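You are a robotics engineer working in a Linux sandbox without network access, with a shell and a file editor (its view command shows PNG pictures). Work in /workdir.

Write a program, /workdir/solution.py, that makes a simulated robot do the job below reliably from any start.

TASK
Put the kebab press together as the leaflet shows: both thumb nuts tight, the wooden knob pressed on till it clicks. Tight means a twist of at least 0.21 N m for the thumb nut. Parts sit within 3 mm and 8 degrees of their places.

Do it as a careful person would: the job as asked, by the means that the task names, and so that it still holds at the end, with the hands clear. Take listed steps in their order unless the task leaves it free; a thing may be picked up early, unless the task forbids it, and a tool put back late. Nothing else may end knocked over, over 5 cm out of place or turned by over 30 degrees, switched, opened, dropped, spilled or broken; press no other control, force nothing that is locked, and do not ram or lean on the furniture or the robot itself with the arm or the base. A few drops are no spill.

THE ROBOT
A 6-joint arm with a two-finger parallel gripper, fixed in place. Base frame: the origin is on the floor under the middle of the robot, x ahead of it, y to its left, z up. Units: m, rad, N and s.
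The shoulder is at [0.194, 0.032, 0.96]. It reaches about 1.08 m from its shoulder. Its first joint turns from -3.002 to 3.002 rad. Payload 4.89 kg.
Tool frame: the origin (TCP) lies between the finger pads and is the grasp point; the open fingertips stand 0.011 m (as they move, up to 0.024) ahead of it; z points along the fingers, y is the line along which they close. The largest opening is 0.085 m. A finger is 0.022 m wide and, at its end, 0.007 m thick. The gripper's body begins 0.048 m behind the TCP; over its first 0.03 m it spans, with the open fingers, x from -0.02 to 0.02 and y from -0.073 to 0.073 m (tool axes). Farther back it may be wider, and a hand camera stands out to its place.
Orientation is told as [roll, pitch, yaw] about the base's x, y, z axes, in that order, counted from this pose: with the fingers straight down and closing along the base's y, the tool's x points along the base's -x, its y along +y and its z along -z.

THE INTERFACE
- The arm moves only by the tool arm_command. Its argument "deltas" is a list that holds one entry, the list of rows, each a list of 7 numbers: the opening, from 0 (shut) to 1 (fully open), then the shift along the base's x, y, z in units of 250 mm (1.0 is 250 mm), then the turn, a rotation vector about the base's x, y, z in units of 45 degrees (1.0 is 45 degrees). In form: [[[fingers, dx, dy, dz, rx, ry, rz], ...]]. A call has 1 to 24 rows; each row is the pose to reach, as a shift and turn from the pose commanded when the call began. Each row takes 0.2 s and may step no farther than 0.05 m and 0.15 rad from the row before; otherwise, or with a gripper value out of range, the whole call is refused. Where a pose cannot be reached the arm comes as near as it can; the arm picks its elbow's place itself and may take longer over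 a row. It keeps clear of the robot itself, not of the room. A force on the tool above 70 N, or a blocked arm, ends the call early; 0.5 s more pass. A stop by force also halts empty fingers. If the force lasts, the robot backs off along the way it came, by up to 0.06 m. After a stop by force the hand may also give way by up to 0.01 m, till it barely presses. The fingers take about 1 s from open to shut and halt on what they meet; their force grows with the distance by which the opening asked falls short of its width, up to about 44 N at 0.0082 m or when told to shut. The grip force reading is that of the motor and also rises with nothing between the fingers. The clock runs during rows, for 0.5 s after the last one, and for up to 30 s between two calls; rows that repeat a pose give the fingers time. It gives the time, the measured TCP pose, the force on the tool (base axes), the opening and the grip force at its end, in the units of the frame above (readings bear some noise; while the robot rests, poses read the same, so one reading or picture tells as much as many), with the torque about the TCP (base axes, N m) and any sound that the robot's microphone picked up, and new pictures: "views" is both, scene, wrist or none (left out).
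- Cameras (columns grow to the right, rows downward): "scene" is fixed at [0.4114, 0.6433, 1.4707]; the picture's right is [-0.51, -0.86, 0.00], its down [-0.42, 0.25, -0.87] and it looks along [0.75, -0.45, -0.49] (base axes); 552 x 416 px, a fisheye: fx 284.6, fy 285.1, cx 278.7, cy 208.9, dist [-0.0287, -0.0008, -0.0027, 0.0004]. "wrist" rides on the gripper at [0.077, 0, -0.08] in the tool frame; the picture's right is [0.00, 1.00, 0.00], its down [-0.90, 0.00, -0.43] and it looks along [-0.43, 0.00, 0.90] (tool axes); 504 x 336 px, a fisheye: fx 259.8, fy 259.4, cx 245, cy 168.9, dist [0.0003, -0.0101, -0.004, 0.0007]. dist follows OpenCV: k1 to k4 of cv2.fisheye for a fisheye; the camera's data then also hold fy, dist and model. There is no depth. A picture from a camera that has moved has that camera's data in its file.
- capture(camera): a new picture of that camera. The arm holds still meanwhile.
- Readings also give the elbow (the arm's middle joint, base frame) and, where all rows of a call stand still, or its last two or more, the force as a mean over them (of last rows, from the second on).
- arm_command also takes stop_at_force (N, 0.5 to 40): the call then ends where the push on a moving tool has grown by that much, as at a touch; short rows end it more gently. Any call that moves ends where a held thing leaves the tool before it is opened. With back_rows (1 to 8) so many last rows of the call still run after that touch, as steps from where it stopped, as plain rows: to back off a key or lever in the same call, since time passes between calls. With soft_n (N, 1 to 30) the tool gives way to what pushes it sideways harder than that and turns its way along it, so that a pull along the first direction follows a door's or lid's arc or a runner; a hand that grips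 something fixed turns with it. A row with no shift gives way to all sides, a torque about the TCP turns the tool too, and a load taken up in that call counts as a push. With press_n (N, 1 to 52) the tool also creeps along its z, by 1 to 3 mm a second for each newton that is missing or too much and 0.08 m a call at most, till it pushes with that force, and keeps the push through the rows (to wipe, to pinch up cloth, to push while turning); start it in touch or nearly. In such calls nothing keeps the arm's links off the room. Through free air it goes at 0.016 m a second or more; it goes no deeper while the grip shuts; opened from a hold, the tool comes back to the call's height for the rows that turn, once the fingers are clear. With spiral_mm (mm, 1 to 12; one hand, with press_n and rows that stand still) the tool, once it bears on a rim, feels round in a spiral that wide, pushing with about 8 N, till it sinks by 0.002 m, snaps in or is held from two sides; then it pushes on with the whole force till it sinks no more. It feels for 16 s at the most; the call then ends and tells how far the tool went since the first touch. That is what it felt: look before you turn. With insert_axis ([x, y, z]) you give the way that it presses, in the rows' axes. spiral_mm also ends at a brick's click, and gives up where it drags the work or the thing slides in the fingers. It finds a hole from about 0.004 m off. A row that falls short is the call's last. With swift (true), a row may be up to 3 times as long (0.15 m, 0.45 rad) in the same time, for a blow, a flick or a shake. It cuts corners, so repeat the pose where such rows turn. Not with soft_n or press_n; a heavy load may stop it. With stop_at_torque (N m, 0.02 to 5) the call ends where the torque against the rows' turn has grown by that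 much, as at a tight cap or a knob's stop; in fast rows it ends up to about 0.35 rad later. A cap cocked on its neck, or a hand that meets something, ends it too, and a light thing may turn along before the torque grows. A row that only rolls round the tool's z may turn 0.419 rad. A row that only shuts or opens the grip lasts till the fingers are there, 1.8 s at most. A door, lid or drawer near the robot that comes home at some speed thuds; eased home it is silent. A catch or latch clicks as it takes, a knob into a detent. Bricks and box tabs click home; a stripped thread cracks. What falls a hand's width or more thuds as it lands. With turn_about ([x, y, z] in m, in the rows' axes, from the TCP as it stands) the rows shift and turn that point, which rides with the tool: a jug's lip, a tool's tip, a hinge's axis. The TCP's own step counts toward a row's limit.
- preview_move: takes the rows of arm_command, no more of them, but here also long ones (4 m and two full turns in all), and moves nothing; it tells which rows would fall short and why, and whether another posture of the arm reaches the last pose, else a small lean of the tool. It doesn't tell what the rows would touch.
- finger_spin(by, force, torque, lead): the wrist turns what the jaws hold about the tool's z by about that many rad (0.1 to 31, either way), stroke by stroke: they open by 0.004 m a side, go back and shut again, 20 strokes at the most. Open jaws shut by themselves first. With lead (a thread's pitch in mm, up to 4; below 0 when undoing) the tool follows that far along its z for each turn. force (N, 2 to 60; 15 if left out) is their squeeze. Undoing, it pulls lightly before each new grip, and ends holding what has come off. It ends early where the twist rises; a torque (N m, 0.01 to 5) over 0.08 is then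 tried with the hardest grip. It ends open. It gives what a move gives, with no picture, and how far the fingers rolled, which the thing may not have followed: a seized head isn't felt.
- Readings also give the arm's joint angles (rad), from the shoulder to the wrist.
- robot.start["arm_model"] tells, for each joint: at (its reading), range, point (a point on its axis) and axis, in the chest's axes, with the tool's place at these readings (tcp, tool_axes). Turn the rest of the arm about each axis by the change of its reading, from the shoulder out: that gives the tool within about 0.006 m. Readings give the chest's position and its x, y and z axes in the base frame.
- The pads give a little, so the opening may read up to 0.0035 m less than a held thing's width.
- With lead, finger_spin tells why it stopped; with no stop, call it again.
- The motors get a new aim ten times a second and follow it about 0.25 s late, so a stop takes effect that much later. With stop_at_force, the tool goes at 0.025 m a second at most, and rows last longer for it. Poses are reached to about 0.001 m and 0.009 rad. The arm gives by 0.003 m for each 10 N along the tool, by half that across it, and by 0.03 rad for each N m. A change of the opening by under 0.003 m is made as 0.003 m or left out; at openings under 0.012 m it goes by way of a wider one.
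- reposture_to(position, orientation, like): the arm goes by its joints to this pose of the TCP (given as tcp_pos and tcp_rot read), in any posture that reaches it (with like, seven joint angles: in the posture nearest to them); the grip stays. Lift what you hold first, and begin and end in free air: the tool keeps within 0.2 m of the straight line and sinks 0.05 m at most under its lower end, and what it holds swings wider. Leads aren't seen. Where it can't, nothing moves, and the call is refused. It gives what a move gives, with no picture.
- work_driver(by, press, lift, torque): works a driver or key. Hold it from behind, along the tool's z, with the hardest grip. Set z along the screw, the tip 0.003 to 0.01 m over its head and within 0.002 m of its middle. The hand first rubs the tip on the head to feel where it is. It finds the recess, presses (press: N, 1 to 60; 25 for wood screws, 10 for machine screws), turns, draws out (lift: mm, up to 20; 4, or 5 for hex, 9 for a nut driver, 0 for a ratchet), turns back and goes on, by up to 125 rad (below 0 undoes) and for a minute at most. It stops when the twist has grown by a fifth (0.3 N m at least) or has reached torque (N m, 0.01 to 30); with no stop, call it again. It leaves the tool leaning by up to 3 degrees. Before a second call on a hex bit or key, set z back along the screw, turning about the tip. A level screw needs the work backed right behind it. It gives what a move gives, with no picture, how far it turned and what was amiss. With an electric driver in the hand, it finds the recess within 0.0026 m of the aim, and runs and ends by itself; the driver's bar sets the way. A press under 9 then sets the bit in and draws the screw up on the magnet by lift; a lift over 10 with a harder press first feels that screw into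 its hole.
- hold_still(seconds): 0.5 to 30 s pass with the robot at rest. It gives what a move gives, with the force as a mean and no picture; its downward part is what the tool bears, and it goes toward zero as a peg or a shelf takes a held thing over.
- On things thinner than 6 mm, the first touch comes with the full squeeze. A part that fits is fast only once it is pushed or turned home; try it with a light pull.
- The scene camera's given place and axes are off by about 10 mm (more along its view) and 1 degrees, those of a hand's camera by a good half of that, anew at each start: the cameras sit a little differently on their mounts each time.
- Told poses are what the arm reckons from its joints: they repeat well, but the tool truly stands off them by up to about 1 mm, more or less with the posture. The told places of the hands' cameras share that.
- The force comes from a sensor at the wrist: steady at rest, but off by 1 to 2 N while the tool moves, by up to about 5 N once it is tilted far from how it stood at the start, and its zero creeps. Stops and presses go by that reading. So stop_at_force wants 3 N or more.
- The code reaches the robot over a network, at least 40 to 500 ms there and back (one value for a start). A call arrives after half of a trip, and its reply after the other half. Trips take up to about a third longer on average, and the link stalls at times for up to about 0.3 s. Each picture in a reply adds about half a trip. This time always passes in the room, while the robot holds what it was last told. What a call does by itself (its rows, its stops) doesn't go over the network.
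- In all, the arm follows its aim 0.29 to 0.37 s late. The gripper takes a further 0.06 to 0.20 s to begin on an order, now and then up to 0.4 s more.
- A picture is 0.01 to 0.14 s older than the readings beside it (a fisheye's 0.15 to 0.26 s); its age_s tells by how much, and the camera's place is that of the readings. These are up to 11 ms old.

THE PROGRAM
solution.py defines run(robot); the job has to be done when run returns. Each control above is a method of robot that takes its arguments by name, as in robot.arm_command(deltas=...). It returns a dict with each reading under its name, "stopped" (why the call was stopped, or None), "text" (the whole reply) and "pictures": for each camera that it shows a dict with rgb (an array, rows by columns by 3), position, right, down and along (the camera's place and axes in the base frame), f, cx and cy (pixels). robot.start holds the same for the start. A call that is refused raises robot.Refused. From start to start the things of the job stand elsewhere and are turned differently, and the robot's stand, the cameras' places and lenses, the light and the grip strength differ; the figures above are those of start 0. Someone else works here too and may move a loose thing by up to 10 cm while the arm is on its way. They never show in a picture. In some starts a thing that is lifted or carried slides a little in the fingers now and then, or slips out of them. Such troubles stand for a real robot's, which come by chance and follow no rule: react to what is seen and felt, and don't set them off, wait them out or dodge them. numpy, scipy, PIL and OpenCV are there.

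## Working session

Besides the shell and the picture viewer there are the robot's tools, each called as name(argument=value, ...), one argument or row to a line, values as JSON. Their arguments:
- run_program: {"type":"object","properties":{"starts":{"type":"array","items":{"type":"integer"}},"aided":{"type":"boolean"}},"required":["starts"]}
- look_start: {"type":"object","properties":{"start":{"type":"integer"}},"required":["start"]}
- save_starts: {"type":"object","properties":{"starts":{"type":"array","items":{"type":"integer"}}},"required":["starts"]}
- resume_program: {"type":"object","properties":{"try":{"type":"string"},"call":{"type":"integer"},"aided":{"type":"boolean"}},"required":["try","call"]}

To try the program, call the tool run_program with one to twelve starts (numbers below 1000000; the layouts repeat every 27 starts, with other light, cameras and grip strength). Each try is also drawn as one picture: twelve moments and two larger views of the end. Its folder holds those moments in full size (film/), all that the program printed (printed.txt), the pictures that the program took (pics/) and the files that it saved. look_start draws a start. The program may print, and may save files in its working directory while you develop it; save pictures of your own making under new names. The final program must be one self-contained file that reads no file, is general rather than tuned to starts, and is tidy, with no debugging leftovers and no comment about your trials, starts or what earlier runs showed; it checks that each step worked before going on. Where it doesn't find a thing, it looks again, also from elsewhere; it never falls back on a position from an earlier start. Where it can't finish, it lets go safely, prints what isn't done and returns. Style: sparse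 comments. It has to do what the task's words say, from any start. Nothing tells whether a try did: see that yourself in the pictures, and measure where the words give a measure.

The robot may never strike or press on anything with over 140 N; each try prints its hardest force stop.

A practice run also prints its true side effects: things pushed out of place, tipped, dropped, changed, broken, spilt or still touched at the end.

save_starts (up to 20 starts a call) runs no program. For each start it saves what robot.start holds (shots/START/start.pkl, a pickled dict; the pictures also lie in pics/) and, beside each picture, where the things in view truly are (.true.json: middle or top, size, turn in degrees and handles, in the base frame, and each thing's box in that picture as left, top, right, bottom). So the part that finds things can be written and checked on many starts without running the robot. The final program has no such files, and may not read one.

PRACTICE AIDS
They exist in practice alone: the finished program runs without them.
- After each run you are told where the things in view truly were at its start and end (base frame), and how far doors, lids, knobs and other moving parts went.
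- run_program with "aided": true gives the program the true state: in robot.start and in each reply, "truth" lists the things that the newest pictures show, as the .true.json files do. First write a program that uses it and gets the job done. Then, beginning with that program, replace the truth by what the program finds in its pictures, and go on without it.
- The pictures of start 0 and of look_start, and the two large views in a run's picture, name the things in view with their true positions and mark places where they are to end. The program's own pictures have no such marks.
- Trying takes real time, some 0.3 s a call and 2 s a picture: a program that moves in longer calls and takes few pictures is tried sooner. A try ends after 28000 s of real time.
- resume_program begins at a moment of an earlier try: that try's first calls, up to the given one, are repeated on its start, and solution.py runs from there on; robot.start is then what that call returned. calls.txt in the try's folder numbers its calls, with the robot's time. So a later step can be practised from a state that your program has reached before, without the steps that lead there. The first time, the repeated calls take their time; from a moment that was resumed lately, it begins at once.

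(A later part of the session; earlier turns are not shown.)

run_program(
  starts=[108,110,113],
)

```text
start 108: the program ran to its end; ended at 1235 s after 340 calls; force stops 0; side effects: none; picture: runs/038_start108/film.png
truly, at the start (base frame, m): press stand middle [0.753, -0.302, 0.849], turned -90.0 degrees; steel dish middle [0.611, -0.302, 0.764], turned -90.0 degrees; black spacer middle [0.634, -0.131, 0.781], turned 136.0 degrees; black spacer middle [0.585, -0.136, 0.781], turned 95.0 degrees; wide yoke middle [0.822, -0.041, 0.772], turned -90.0 degrees; brass nozzle middle [0.623, -0.462, 0.78], turned -90.0 degrees; steel barrel middle [0.717, -0.473, 0.789], turned -156.0 degrees; white piston middle [0.843, -0.559, 0.814], turned 100.0 degrees; red crossbar middle [0.727, -0.042, 0.773], turned -90.0 degrees; green collar middle [0.741, -0.169, 0.76], turned -160.0 degrees; thumb nut middle [0.877, -0.363, 0.76], turned 124.0 degrees; thumb nut middle [0.886, -0.479, 0.76], turned 50.0 degrees; wooden knob middle [0.573, -0.595, 0.77], turned 101.0 degrees
truly, at the end (base frame, m): press stand middle [0.753, -0.302, 0.849], turned -90.0 degrees; steel dish middle [0.753, -0.302, 0.782], turned -154.0 degrees; black spacer middle [0.753, -0.374, 0.799], turned 119.0 degrees; black spacer middle [0.752, -0.23, 0.799], turned 83.0 degrees; wide yoke middle [0.753, -0.301, 0.834], turned -90.0 degrees; steel barrel middle [0.752, -0.301, 0.877], turned -140.0 degrees; white piston middle [0.753, -0.301, 0.914], turned 115.0 degrees; red crossbar middle [0.752, -0.301, 0.922], turned -89.0 degrees; green collar middle [0.752, -0.301, 0.937], turned 166.0 degrees; thumb nut middle [0.753, -0.374, 0.937], turned 12.0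 degrees; thumb nut middle [0.752, -0.23, 0.937], turned 129.0 degrees; wooden knob middle [0.753, -0.301, 0.983], turned 126.0 degrees; blue prep board middle [0.723, -0.302, 0.746], turned -90.0 degrees; white nozzle holder middle [0.623, -0.462, 0.765], turned -90.0 degrees; leaflet middle [1.061, -0.227, 0.873], turned -91.0 degrees
Mishap: the dish is no longer there.

start 110: the program ran to its end; ended at 1093 s after 287 calls; force stops 0; side effects: none; picture: runs/038_start110/film.png
truly, at the start (base frame, m): press stand middle [0.728, -0.281, 0.849], turned 106.0 degrees; steel dish middle [0.532, -0.159, 0.764], turned 101.0 degrees; black spacer middle [0.628, -0.104, 0.781], turned 27.0 degrees; black spacer middle [0.735, -0.067, 0.781], turned 143.0 degrees; wide yoke middle [0.917, -0.109, 0.772], turned -136.0 degrees; brass nozzle middle [0.476, -0.259, 0.78], turned -136.0 degrees; steel barrel middle [0.63, -0.468, 0.789], turned -174.0 degrees; white piston middle [0.522, -0.524, 0.814], turned 55.0 degrees; red crossbar middle [0.85, -0.041, 0.773], turned -136.0 degrees; green collar middle [0.835, 0.149, 0.76], turned 57.0 degrees; thumb nut middle [0.398, -0.363, 0.76], turned 168.0 degrees; thumb nut middle [0.504, -0.341, 0.76], turned -126.0 degrees; wooden knob middle [0.322, -0.416, 0.77], turned 146.0 degrees; white plate rest middle [0.885, -0.077, 0.759], turned -136.0 degrees; blue prep board middle [0.661, -0.219, 0.746], turned -136.0 degrees
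truly, at the end (base frame, m): press stand middle [0.728, -0.281, 0.849], turned 106.0 degrees; steel dish middle [0.727, -0.28, 0.782], turned 119.0 degrees; black spacer middle [0.707, -0.211, 0.799], turned 28.0 degrees; black spacer middle [0.748, -0.35, 0.799], turned 145.0 degrees; wide yoke middle [0.728, -0.28, 0.834], turned -73.0 degrees; steel barrel middle [0.728, -0.28, 0.877], turned -157.0 degrees; white piston middle [0.727, -0.281, 0.914], turned 87.0 degrees; red crossbar middle [0.727, -0.28, 0.922], turned 107.0 degrees; green collar middle [0.727, -0.281, 0.937], turned 15.0 degrees; thumb nut middle [0.748, -0.35, 0.937], turned 22.0 degrees; thumb nut middle [0.707, -0.212, 0.937], turned 121.0 degrees; wooden knob middle [0.727, -0.281, 0.983], turned 179.0 degrees; blue prep board middle [0.661, -0.219, 0.746], turned -136.0 degrees; leaflet middle [0.927, -0.443, 0.873], turned -130.0 degrees

start 113: the program ran to its end; ended at 1305 s after 337 calls; force stops 0; side effects: none; picture: runs/038_start113/film.png
truly, at the start (base frame, m): press stand middle [0.763, -0.132, 0.849], turned 80.0 degrees; steel dish middle [0.617, -0.116, 0.764], turned -90.0 degrees; black spacer middle [0.606, 0.206, 0.781], turned 161.0 degrees; black spacer middle [0.574, -0.008, 0.781], turned -116.0 degrees; wide yoke middle [0.831, 0.142, 0.772], turned -90.0 degrees; brass nozzle middle [0.628, -0.276, 0.78], turned -90.0 degrees; steel barrel middle [0.805, -0.305, 0.789], turned 95.0 degrees; white piston middle [0.791, -0.429, 0.814], turned 2.0 degrees; red crossbar middle [0.736, 0.143, 0.773], turned -90.0 degrees; green collar middle [0.671, 0.178, 0.76], turned 171.0 degrees; thumb nut middle [0.652, -0.342, 0.76],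 turned -132.0 degrees; thumb nut middle [0.642, -0.406, 0.76], turned -105.0 degrees; wooden knob middle [0.625, -0.526, 0.77], turned -150.0 degrees; blue prep board middle [0.729, -0.117, 0.746], turned -90.0 degrees; white nozzle holder middle [0.628, -0.276, 0.765], turned -90.0 degrees; white plate rest middle [0.786, 0.143, 0.759], turned -90.0 degrees
truly, at the end (base frame, m): press stand middle [0.763, -0.132, 0.849], turned 80.0 degrees; steel dish middle [0.762, -0.132, 0.782], turned -85.0 degrees; black spacer middle [0.775, -0.061, 0.799], turned 134.0 degrees; black spacer middle [0.751, -0.203, 0.799], turned -128.0 degrees; wide yoke middle [0.763, -0.131, 0.834], turned -100.0 degrees; steel barrel middle [0.763, -0.132, 0.877], turned 101.0 degrees; white piston middle [0.763, -0.133, 0.914], turned 22.0 degrees; red crossbar middle [0.763, -0.132, 0.922], turned -100.0 degrees; green collar middle [0.763, -0.132, 0.937], turned 146.0 degrees; thumb nut middle [0.751, -0.203, 0.937], turned -27.0 degrees; thumb nut middle [0.775, -0.061, 0.937], turned 28.0 degrees; wooden knob middle [0.763, -0.133, 0.983], turned -130.0 degrees; blue prep board middle [0.729, -0.117, 0.746], turned -90.0 degrees; white nozzle holder middle [0.628, -0.276, 0.765], turned -90.0 degrees; leaflet middle [1.084, -0.07, 0.873], turned -85.0 degrees
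Mishap: the arm was stopped in row 19: the held thing left the tool.
Mishap: the arm was stopped in row 4: the held thing left the tool.
```

```bash
cd /workdir; for s in 108 110 113; do echo == $s; cat runs/038_start$s/printed.txt | head -40; done
```

```text
== 108
Mishap: the dish is no longer there.
== 110
== 113
Mishap: the arm was stopped in row 19: the held thing left the tool.
Mishap: the arm was stopped in row 4: the held thing left the tool.
```

View /workdir/runs/038_start108/film.png

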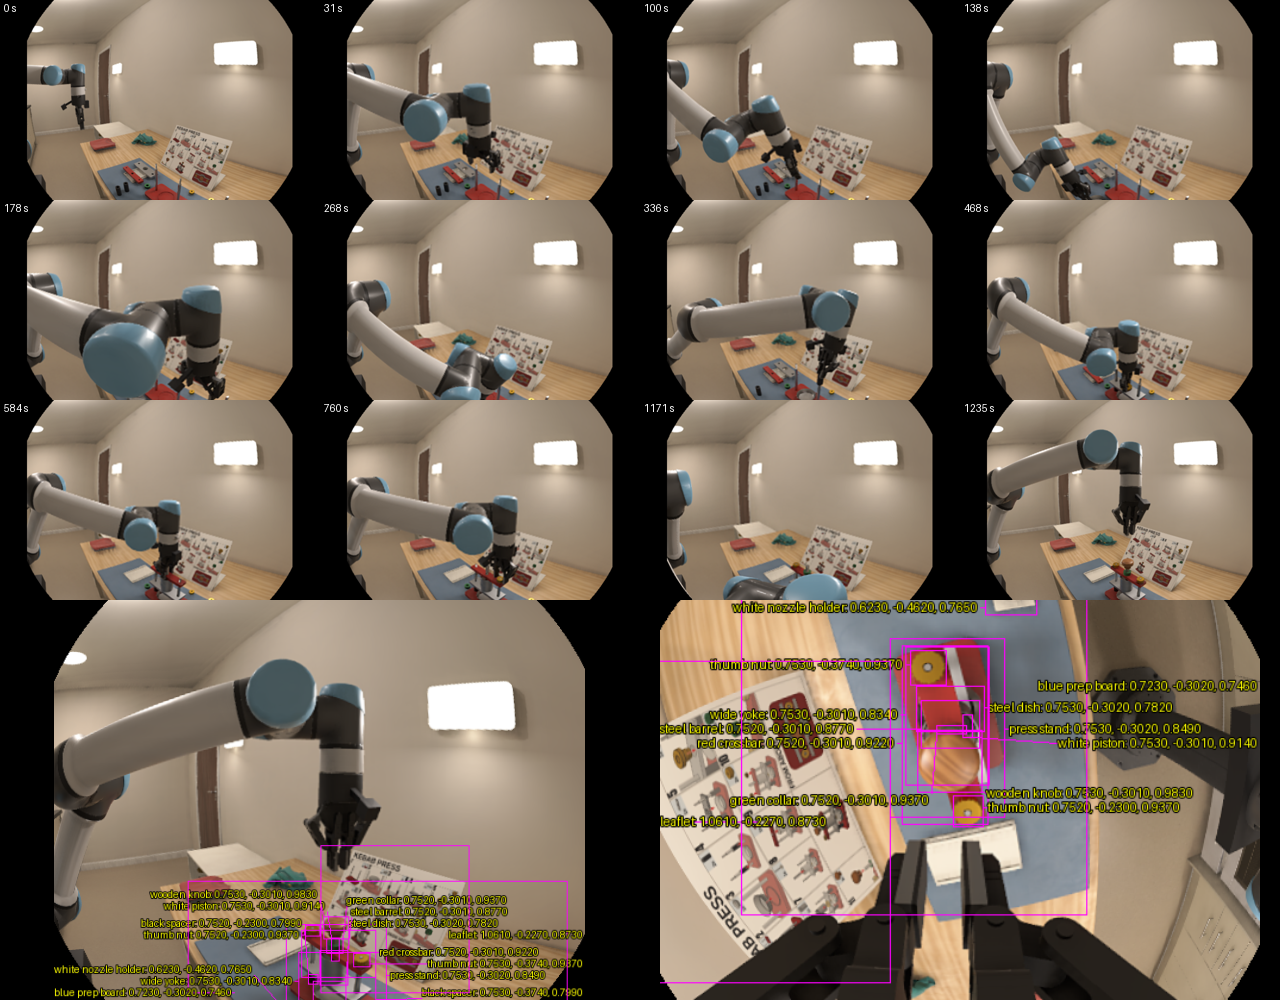

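```bash
cd /workdir; ls runs/038_start108; grep -n -i "finger_spin\|click" runs/038_start108/calls.txt | cut -c1-260 | tail -30; tail -5 runs/038_start108/calls.txt | cut -c1-260
```

```text
calls.txt
film
film.png
pics
printed.txt
solution.py
222:222 659.0 s finger_spin
225:225 704.9 s finger_spin
228:228 759.7 s finger_spin
231:231 813.5 s finger_spin
269:269 931.7 s finger_spin
272:272 977.5 s finger_spin
275:275 1033.2 s finger_spin
278:278 1079.7 s finger_spin
281:281 1110.2 s finger_spin
336 1228.2 s arm_command
337 1229.8 s arm_command
338 1232.0 s arm_command
339 1233.5 s arm_command
340 1234.8 s arm_command
```

```bash
cd /workdir; sed -n 1,420p solution.py
```

```text
"""Assembles the kebab press: dish, spacers, yoke, nozzle, barrel, piston, crossbar, nuts, collar, knob.

Parts are found and measured by fitting their edges in the wrist camera's pictures. Every grasp and
path is checked against a model of the whole arm, and every step is checked before the next begins.
"""
from contextlib import contextmanager
from functools import cached_property
from itertools import product

import cv2
import numpy as np
from scipy import ndimage
from scipy.spatial.transform import Rotation

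X, Y, Z = np.eye(3)
norm = np.linalg.norm


class Trouble(Exception):
    """A step did not go as planned."""


MISHAPS = Trouble, ValueError, IndexError, cv2.error


# ---------------------------------------------------------------- poses

def dot(a, b):
    return np.sum(a * b, -1)


def unit(v):
    return v / np.maximum(norm(v, axis=-1, keepdims=True), 1e-12)


def pose(R=np.eye(3), p=np.zeros(3)):
    R, p = np.asarray(R), np.asarray(p)
    T = np.zeros(np.broadcast_shapes(R.shape[:-2], p.shape[:-1]) + (4, 4))
    T[..., :3, :3], T[..., :3, 3], T[..., 3, 3] = R, p, 1
    return T


def shift(p):
    return pose(p=p)


def turn(axis, angle=1.0):
    vector = np.asarray(angle)[..., None] * axis
    return pose(Rotation.from_rotvec(vector.reshape(-1, 3)).as_matrix().reshape(vector.shape + (3,)))


def undo(T):
    return np.linalg.inv(T)


def carry(T, points):
    """Points (rows) of a frame T, or of many frames, in the outer frame."""
    return points @ np.swapaxes(T[..., :3, :3], -1, -2) + T[..., None, :3, 3]


def rotation_between(A, B):
    return Rotation.from_matrix(B[:3, :3] @ A[:3, :3].T).as_rotvec()


def heading(v):
    return np.arctan2(v[1], v[0])


def line(A, B, step=0.01, swing=0.1):
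    """Poses on the straight way from A (left out) to B."""
    d, w = B[:3, 3] - A[:3, 3], rotation_between(A, B)
    count = max(1, int(np.ceil(max(norm(d) / step, norm(w) / swing))))
    k = np.arange(1, count + 1) / count
    return pose(turn(w, k)[:, :3, :3] @ A[:3, :3], A[:3, 3] + k[:, None] * d)


DOWN = turn(Y, np.pi)


# ---------------------------------------------------------------- kinematics

BASE = np.array([0.06, 0.0, 0.96])
UPPER, FORE, SIDE, WRIST, TOOL = 0.425, 0.392, 0.134, 0.1, 0.2418
Q_LOW = np.array([-1.84, -1.5, 0.14, -1.05, 0.4, -3.0])
Q_HIGH = np.array([2.9, 1.85, 2.75, 4.65, 2.75, 3.0])


def arm_frames(q):
    """Elbow, end of forearm, wrist point, sideways axis and tool pose for joint rows q."""
    q1, q2, q3, q4, q5, q6 = (q[..., i, None] for i in range(6))
    ahead = np.cos(q1) * X + np.sin(q1) * Y
    left = np.cross(Z, ahead)

    def lean(angle):
        return np.sin(angle) * ahead + np.cos(angle) * Z

    elbow = BASE + UPPER * lean(q2)
    fore = elbow + FORE * lean(q2 + q3)
    link = lean(np.pi / 2 + q2 + q3 - q4)
    wrist = fore + SIDE * left + WRIST * link
    z = np.sin(q5) * lean(np.pi + q2 + q3 - q4) + np.cos(q5) * left
    x = -np.cos(q6) * link - np.sin(q6) * np.cross(z, link)
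    return elbow, fore, wrist, left, pose(np.stack([x, np.cross(z, x), z], -1), wrist + TOOL * z)


def forward(q):
    return arm_frames(q)[-1]


def inverse(T, slack=0):
    """Joint rows for tool poses T, and which of them lie within reach and range."""
    x, z = T[..., :3, 0], T[..., :3, 2]
    w = T[..., :3, 3] - TOOL * z - BASE
    out = np.sqrt(np.maximum(w[..., 0] ** 2 + w[..., 1] ** 2 - SIDE ** 2, 1e-6))
    q1 = np.arctan2(w[..., 1], w[..., 0]) - np.arctan2(SIDE, out)
    ahead = np.cos(q1)[..., None] * X + np.sin(q1)[..., None] * Y
    left = np.cross(Z, ahead)
    link = unit(np.cross(z, left))
    a, b = out - WRIST * dot(link, ahead), w[..., 2] - WRIST * link[..., 2]
    q3 = np.arccos(np.clip((a * a + b * b - UPPER ** 2 - FORE ** 2) / (2 * UPPER * FORE), -1, 1))
    q2 = np.arctan2(a, b) - np.arctan2(FORE * np.sin(q3), UPPER + FORE * np.cos(q3))
    q4 = q2 + q3 + np.arctan2(link[..., 2], dot(link, ahead))
    q5 = np.arccos(np.clip(dot(z, left), -1, 1))
    q6 = np.arctan2(-dot(x, np.cross(z, link)), -dot(x, link))
    q = np.stack([q1, q2, q3, q4, q5, q6], -1)
    return q, (out > 0.18) & np.all((q > Q_LOW - slack) & (q < Q_HIGH + slack), -1)


def fingertip(width):
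    """How far the fingertips stand ahead of the TCP at this opening."""
    return 0.024 - 0.057 * (1 - np.sqrt(1 - ((width / 2 - 0.0065) / 0.057) ** 2))


def hand_balls(width):
    """Spheres (x, y, z, radius) in the tool frame that cover the hand."""
    tip, half = fingertip(width), width / 2
    balls = []
    for s in (-1, 1):
        for x in (-0.0075, 0.0075):
            balls += [(x, s * (half + 0.0035), tip - d, 0.004) for d in (0.0035, 0.011, 0.02)]
            balls += [(x, s * (half + 0.006), tip - 0.03, 0.006),
                      (x, s * (half + 0.017), tip - 0.05, 0.014),
                      (1.8 * x, s * (half + 0.004), tip - 0.05, 0.007),
                      (x, s * (0.6 * half + 0.031), -0.062, 0.014)]
        balls += [(0, s * (0.2 * half + 0.051), -0.083, 0.015), (0, s * 0.018, -0.068, 0.021),
                  (-0.043, s * 0.01, -0.09, 0.016), (-0.043, s * 0.01, -0.116, 0.016)]
    balls += [(0, 0, -0.068, 0.021), (0.083, 0, -0.096, 0.025), (0.055, 0, -0.116, 0.012)]
    balls += [(0, 0, z, 0.042) for z in (-0.112, -0.14, -0.17, -0.2, -0.225, -0.25, -0.275)]
    return np.array(balls)


def arm_balls(q, carried):
    """Centres and radii of the spheres on the hand (carried) and on the arm's links."""
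    elbow, fore, wrist, left, T = arm_frames(q)
    knee = fore + SIDE * left
    links = [(elbow + k * (fore - elbow) + 0.007 * left, 0.067) for k in np.linspace(0, 1.02, 11)]
    links += [(fore + k * left, 0.044) for k in (0.065, 0.1)]
    links += [(knee + k * (wrist - knee), 0.044) for k in (-0.4, -0.1, 0.2, 0.5, 0.8)]
    centres = np.concatenate([carry(T, carried[:, :3]), np.stack([c for c, _ in links], -2)], -2)
    return centres, np.r_[carried[:, 3], [r for _, r in links]]


# ---------------------------------------------------------------- shapes

TABLE_TOP, BOARD_TOP, POST = 0.74, 0.752, 0.072
POSTS = np.array([-POST * X, POST * X])


def slab(z0, z1, r, top=None, bore=0, bore_top=None, box=(0, 0), x=0, holes=0):
    """An upright disc, cone or box with corner radius r, a bore, and holes for the posts (mm)."""
    half = np.maximum(np.array(box) / 2 - r, 0)
    return np.array([x, z0, z1, *half, r, top or r, bore, bore_top or bore, holes]) / 1000


def slab_distance(slabs, points):
    x0, z0, z1, hx, hy, r0, r1, b0, b1, holes = slabs.T
    x, y, z = points[:, 0, None] - x0, points[:, 1, None], points[:, 2, None]
    k = np.clip((z - z0) / (z1 - z0), 0, 1)
    u, v = abs(x) - hx, abs(y) - hy
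    flat = np.hypot(np.maximum(u, 0), np.maximum(v, 0)) + np.minimum(np.maximum(u, v), 0) - r0 - k * (r1 - r0)
    if b1.any():
        flat = np.maximum(flat, np.where(b1 > 0, b0 + k * (b1 - b0) - np.hypot(x, y), -1))
    if holes.any():
        flat = np.maximum(flat, holes - np.hypot(abs(x) - POST, y))
    up = np.maximum(z0 - z, z - z1)
    return (np.hypot(np.maximum(flat, 0), np.maximum(up, 0)) + np.minimum(np.maximum(flat, up), 0)).min(1)


def outline(x, z, hx, hy, r, step):
    """Points, tangents and outward normals round a rounded box; r below zero is a hole."""
    count = 4 * int(np.ceil(abs(r) * np.pi / 2 / step + (0 if hx else 2)))
    angles = (np.arange(count) + 0.5) * 2 * np.pi / count
    out = np.c_[np.cos(angles), np.sin(angles), 0 * angles]
    base = np.sign(out) * [hx, hy, 0]
    for normal, along, far, half in ((X, Y, hx, hy), (Y, X, hy, hx)):
        run = np.linspace(-half, half, int(2 * half / step))[:, None] * along
        base = np.vstack([base, run + far * normal, run - far * normal])
        out = np.vstack([out, 0 * run + normal, 0 * run - normal])
    return np.stack([base + abs(r) * out + [x, 0, z], np.cross(Z, out), np.sign(r) * out], 1)


def spot(z, bite, x=0, y=0, lean=0):
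    """A point to grip, and how far the fingertips reach past it (mm)."""
    return shift(np.array([x, y, z]) / 1000) @ turn(X, lean) @ DOWN, bite / 1000


class Kind:
    """Shape and colour of a thing, the tilts at which it can lie, and where and how wide it is gripped."""

    def __init__(self, name, colour, slabs, rests=(0,), dome=(), flips=False, size=0, spots=()):
        self.name, self.colour, self.flips, self.spots = name, colour, flips, spots
        self.rests, self.size = np.radians(rests), size / 1000
        self.sharp = np.array(slabs)
        self.slabs = np.array(slabs + [slab(a[0], b[0], a[1], b[1]) for a, b in zip(dome, dome[1:])])
        x0, z0, z1, hx, hy, r0, r1 = self.slabs.T[:7]
        widest = np.maximum(r0, r1)
        self.half = np.array([max(abs(x0) + hx + widest), max(hy + widest), max(z1) / 2])
        self.height, self.round = max(z1), not hx.any()
        self.step = max(self.half[0] / 20, 0.002)
        rims = []
        for x, z0, z1, hx, hy, r0, r1, b0, b1, holes in self.sharp:
            step = self.step if hx else min(self.step, 0.004)
            for z, r, bore in ((z0, r0, b0), (z1, r1, b1)):
                rims.append(outline(x, z, hx, hy, r, step))
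                rims += [outline(at, z, 0, 0, -size, min(step, 0.003))
                         for at, size in ((x, bore), (-POST, holes), (POST, holes)) if size]
        self.rims = np.vstack(rims)
        self.dome = np.vstack([self.rims[:0]] + [outline(0, z / 1000, 0, 0, r / 1000, 0.003) for z, r in dome])
        grid = np.stack(np.meshgrid(*[np.linspace(-h, h, 2 * int(h / self.step / 3) + 3) for h in 0.9 * self.half]), -1)
        grid = grid.reshape(-1, 3) + self.half * Z
        self.body = np.vstack([self.rims[::3, 0], self.dome[::5, 0], grid[slab_distance(self.slabs, grid) < 0.002]])
        self.core = (self.body - self.half * Z) * 0.8 + self.half * Z

    def edges(self, eye):
        """Points, tangents and outward normals of all that may show as an edge from the eye."""
        edges = [self.rims]
        for x, z0, z1, hx, _, r0, r1 in self.sharp[:, :7]:
            sight = eye - x * X
            facing = (r0 + (r1 - r0) / (z1 - z0) * (sight[2] - z0)) / max(norm(sight[:2]), 1e-6)
            if not hx and abs(facing) < 0.9:
                k = np.linspace(0, 1, int((z1 - z0) / min(self.step, 0.003)) + 2)[1:-1, None]
                for angle in heading(sight) + np.arccos(facing) * np.array([-1, 1]):
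                    out = np.cos(angle) * X + np.sin(angle) * Y
                    along = (r1 - r0) * out + (z1 - z0) * Z
                    edges.append(np.stack([x * X + r0 * out + z0 * Z + k * along, 0 * k + unit(along), 0 * k + out], 1))
        if len(self.dome):
            rays, ahead = self.dome[:, 0] - eye, unit(self.half * Z - eye)
            flat = rays / dot(rays, ahead)[:, None] @ np.linalg.svd(ahead[None])[2][1:].T
            hull = self.dome[cv2.convexHull(flat.astype(np.float32), returnPoints=False)[:, 0]]
            hull[:, 1] = unit(np.roll(hull[:, 0], 1, 0) - np.roll(hull[:, 0], -1, 0))
            hull[:, 2] = unit(hull[:, 0] - hull[:, 0].mean(0))
            edges.append(hull)
        return np.vstack(edges)


TABLE = Kind("table", "wood", [slab(0, 100, 1, box=(3000, 3000))])
LEAFLET = Kind("leaflet", "white", [slab(0, 305, 1, box=(460, 16))])
AIRSPACE = Kind("space above the board", None, [slab(0, 200, 1, box=(1100, 560))])
FENCE = Kind("ends of the workspace", None, [slab(0, 1000, 1, box=(400, 900), x=x) for x in (-900, 900)])
BOARD = Kind("board", "blue", [slab(0, 12, 1, box=(860, 340))])
STAND = Kind("stand", "red", [slab(0, 3, 12, box=(170, 90)), slab(3, 18, 12, box=(199, 123)), slab(18, 21, 39.4, bore=37.3)]
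             + [slab(*size, x=x) for x in (-72, 72) for size in ((18, 163, 6.3), (163, 194, 3.6))])
HOLDER = Kind("holder", "white", [slab(0, 7, 1, box=(60, 60)), slab(7, 26, 21, bore=16.5)])
REST = Kind("rest", "white", [slab(0, 7, 1, box=(110, 170))] + [slab(7, 14, 1, box=(8, 170), x=x) for x in (-48, 48)])
POLE = Kind("post", "steel", [slab(18, 163, 6.3)], size=12.6, spots=[spot(z, 8) for z in (50, 75, 100)])
DISH = Kind("dish", "steel", [slab(0, 2, 34.5, 35.4), slab(2, 23, 35.4, 45.5, 34.2, 44.3)],
            size=4.6, spots=[spot(15.5, 8, y=40 * side, lean=-0.51 * side) for side in (-1, 1)])
SPACER = Kind("spacer", "black", [slab(0, 58, 12.35, bore=7.3)], (0, 90), flips=True,
              size=24.5, spots=[spot(48, 8), spot(46, 3)])
YOKE = Kind("yoke", "white", [slab(0, 12, 1, bore=16.4, box=(179.5, 57.7), holes=7.1)], (0, 90), flips=True,
            size=58, spots=[spot(6, 6), spot(6, 3), spot(6, 6, x=26), spot(9, 2, x=26)])
NOZZLE = Kind("nozzle", "brass", [slab(0, 10, 11, 15.5), slab(10, 28, 15.5), slab(28, 40, 24.8, bore=10.5)], (0, 65, 180),
              size=49.6, spots=[spot(36, 5), spot(36, 2), spot(31, 2)])
BARREL = Kind("barrel", "steel", [slab(0, 75, 29, bore=25.5)], (0, 90), flips=True, size=58, spots=[spot(63, 10)])
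PISTON = Kind("piston", "white", [slab(0, 15, 24.8), slab(15, 125, 6.7, 6)], (0, 99),
              size=14, spots=[spot(113, 9), spot(100, 3), spot(80, 5), spot(55, 6)])
BAR = Kind("crossbar", "red", [slab(0, 14, 1, bore=7.7, box=(179.6, 33.8), holes=4.7)], (0, 90), flips=True,
           size=34, spots=[spot(7, 6), spot(7, 3), spot(7, 6, x=26), spot(9, 2, x=26)])
NUT = Kind("thumb nut", "brass", [slab(0, 4.5, 8.5, bore=3.8), slab(4.5, 16, 14.5, bore=3.8)], (0, 90, 180),
           size=29.2, spots=[spot(10, 6), spot(10.5, 2), spot(7.5, 2)])
COLLAR = Kind("collar", "green", [slab(0, 16, 15.8, bore=7.8)], (0, 90, 30), flips=True,
              size=31.6, spots=[spot(9, 6), spot(11, 3)])
KNOB = Kind("knob", "brown", [slab(0, 12, 13.6, bore=7.5)], (0, 64, 180),
            dome=[(12, 13.6), (15, 18.8), (17.6, 23.5), (22, 23.8), (26, 23.8), (30, 23.5), (33.3, 20.5), (34.6, 15), (36, 5)],
            size=47.5, spots=[spot(26, 9), spot(22, 3)])
PARTS = (BAR, NOZZLE, COLLAR, NUT, NUT, KNOB, YOKE, SPACER, SPACER, PISTON, DISH, BARREL)
RISES = {YOKE: [REST.height], BAR: [REST.height], NOZZLE: [0.008]}
DECKS = {BOARD: 0.012, STAND: 0.018, REST: 0.007, HOLDER: 0.007, YOKE: 0.012, BAR: 0.014, DISH: 0.002}


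class Thing:
    def __init__(self, kind, at):
        self.kind, self.pose, self.sure = kind, at, True

    @property
    def place(self):
        return self.pose[:3, 3]

    @property
    def middle(self):
        return self.pose[:3, 3] + self.pose[:3, 2] * self.kind.height / 2


def distance(things, points, limit):
    """Distance of each point from the nearest of the things, up to a limit."""
    flat = points.reshape(-1, 3)
    found = np.broadcast_to(limit, points.shape[:-1]).flatten()
    for thing in things:
        middle, extent = thing.middle, abs(thing.pose[:3, :3]) @ thing.kind.half
        near = np.flatnonzero(abs(flat[:, 2] - middle[2]) - extent[2] < np.maximum(found, 0))
        near = near[(abs(flat[near] - middle) - extent).max(1) < np.maximum(found[near], 0)]
        if len(near):
            local = (flat[near] - thing.place) @ thing.pose[:3, :3]
            found[near] = np.minimum(found[near], slab_distance(thing.kind.slabs, local))
    return found.reshape(points.shape[:-1])


def terrain(things, places):
    """Height of the topmost level face at each place."""
    heights = np.full(places.shape[:-1], TABLE_TOP)
    for thing in things:
        if thing.kind in DECKS and abs(thing.pose[2, 2]) > 0.99:
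            z = thing.middle[2] - thing.kind.height / 2 + DECKS[thing.kind]
            inside = distance([thing], places * [1, 1, 0] + (z - 0.001) * Z, 0.001) < 0
            heights[inside] = np.maximum(heights[inside], z)
    return heights


def resting(kind, place, tilt=0.0, yaw=0.0, slope=0.0):
    """Pose of a thing that lies with its middle over place and its lowest point at that height."""
    T = turn(Z, yaw) @ turn(Y, slope) @ turn(X, tilt)
    T[:3, 3] = place - T[:3, 2] * kind.height / 2 * [1, 1, 0] - Z * carry(T, kind.body)[:, 2].min()
    return T


# ---------------------------------------------------------------- pictures

# Margins in log colour against the board: red over green, blue over green, brightness.
COLOURS = {
    "blue": lambda r, b, light: [(b - r + 0.18) / 2],
    "red": lambda r, b, light: [r + b - 0.15],
    "brass": lambda r, b, light: [-0.6 - b - np.maximum(r - 0.35, 0)],
    "green": lambda r, b, light: [-0.13 - r, -0.22 - b],
    "brown": lambda r, b, light: [r - 0.37, b + 0.8, -0.3 - b, 0.1 - r - b, (0.15 - light) / 2],
    "black": lambda r, b, light: [(-0.7 - light) / 3, b + 0.45, np.maximum(0.35 - r, (-1 - light) / 3), r + 0.15],
    "white": lambda r, b, light: [r - 0.04, 0.25 - r, b + 0.3, -0.07 - b, (light + 0.3) / 3],
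    "steel": lambda r, b, light: [0.25 - r, r + 0.12, b + 0.3, np.maximum(-0.07 - b, (-0.35 - light) / 3)],
}


def sample(image, uv, how=cv2.INTER_LINEAR):
    if not uv.size:
        return np.zeros(uv.shape[:-1] + image.shape[2:], image.dtype)
    uv = uv.astype(np.float32)
    return cv2.remap(image, uv[..., 0], uv[..., 1], how, borderMode=cv2.BORDER_REPLICATE)


def direction(normals, count):
    return np.rint(np.arctan2(normals[:, 1], normals[:, 0]) * count / np.pi).astype(int) % count


class Mount:
    """The wrist camera's pose in the tool frame, shared by all pictures so that it can be calibrated."""

    def __init__(self, picture, tool):
        u, _, v = np.linalg.svd(np.c_[picture["right"], picture["down"], picture["along"]])
        self.pose = undo(tool) @ pose(u @ v, picture["position"])


class View:
    """A picture of the wrist camera, with the tool's pose and the finger opening."""

    def __init__(self, picture, tool, width, mount):
        self.lens, self.tool, self.width, self.mount = picture, tool, width, mount
        self.rgb = picture["rgb"].astype(np.float32)
        self.light = cv2.GaussianBlur((self.rgb / 255) ** 2.2, (0, 0), 0.7)
        rows, columns = self.rgb.shape[:2]
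        self.mask = np.zeros((rows, columns), np.uint8)
        cv2.circle(self.mask, (int(picture["cx"]), int(picture["cy"])), int(0.54 * columns), 2, -1)
        self.mask[:3] = self.mask[-3:] = self.mask[:, :3] = self.mask[:, -3:] = 0
        tip, half = fingertip(width), width / 2
        pad = [(x, half + y, tip - z) for x in (-0.011, 0.012)
               for y, z in ((-0.001, 0), (0.008, 0), (0.013, 0.025), (0.013, 0.07), (-0.001, 0.07))]
        link = [(0.015, half, tip - 0.045), (0.012, half + 0.027, tip - 0.041), (0.012, half / 2 + 0.055, -0.06),
                (0.03, 0.075, -0.08), (0.02, half - 0.008, -0.07)]
        for corners in (np.array(part) * [1, side, 1] for part in (pad, link) for side in (-1, 1)):
            hull = cv2.convexHull(self.pixels(carry(self.tool, corners)).astype(np.int32))
            self.mask = np.minimum(self.mask, cv2.fillConvexPoly(0 * self.mask + 2, hull, 1))

    @property
    def camera(self):
        return self.tool @ self.mount.pose

    def pixels(self, points):
        lens, camera = self.lens, self.camera
        local = (points - camera[:3, 3]) @ camera[:3, :3]
        r = np.hypot(local[..., 0], local[..., 1]) + 1e-9
        t = np.minimum(np.arctan2(r, local[..., 2]), 1.5)
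        scale = t * np.polyval([*lens["dist"][::-1], 1], t * t) / r
        return local[..., :2] * scale[..., None] * [lens["f"], lens["fy"]] + [lens["cx"], lens["cy"]]

    def slopes(self, points):
        """Pixels per metre along x, y and z."""
        return (self.pixels(points[:, None] + 1e-5 * np.eye(3)) - self.pixels(points)[:, None]) / 1e-5

    def shows(self, points):
        """Which points lie in the picture and are not behind the fingers."""
        uv = np.clip(np.rint(self.pixels(points)), 0, np.array(self.mask.shape[::-1]) - 1).astype(int)
        state = self.mask[uv[..., 1], uv[..., 0]]
        local = (points - self.tool[:3, 3]) @ self.tool[:3, :3]
        between = (abs(local[..., 1]) < self.width / 2 - 0.001) | (local[..., 0] > 0.013) & (local[..., 2] < 0.03)
        return (state == 2) | (state == 1) & between

    def clear(self, points, things):
        """Which points are not hidden by these things."""
        rays = self.camera[:3, 3] - points
        depth = 0.3 if len(things) > 1 else 2 * max(thing.kind.half.max() for thing in things)
        along = np.r_[np.geomspace(0.0008, 0.016, 10), np.arange(0.02, depth, 0.004)]
        along = np.minimum(along, norm(rays, axis=1)[:, None])
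        return distance(things, points[:, None] + along[..., None] * unit(rays)[:, None], 0.0001).min(1) > -0.0001
```

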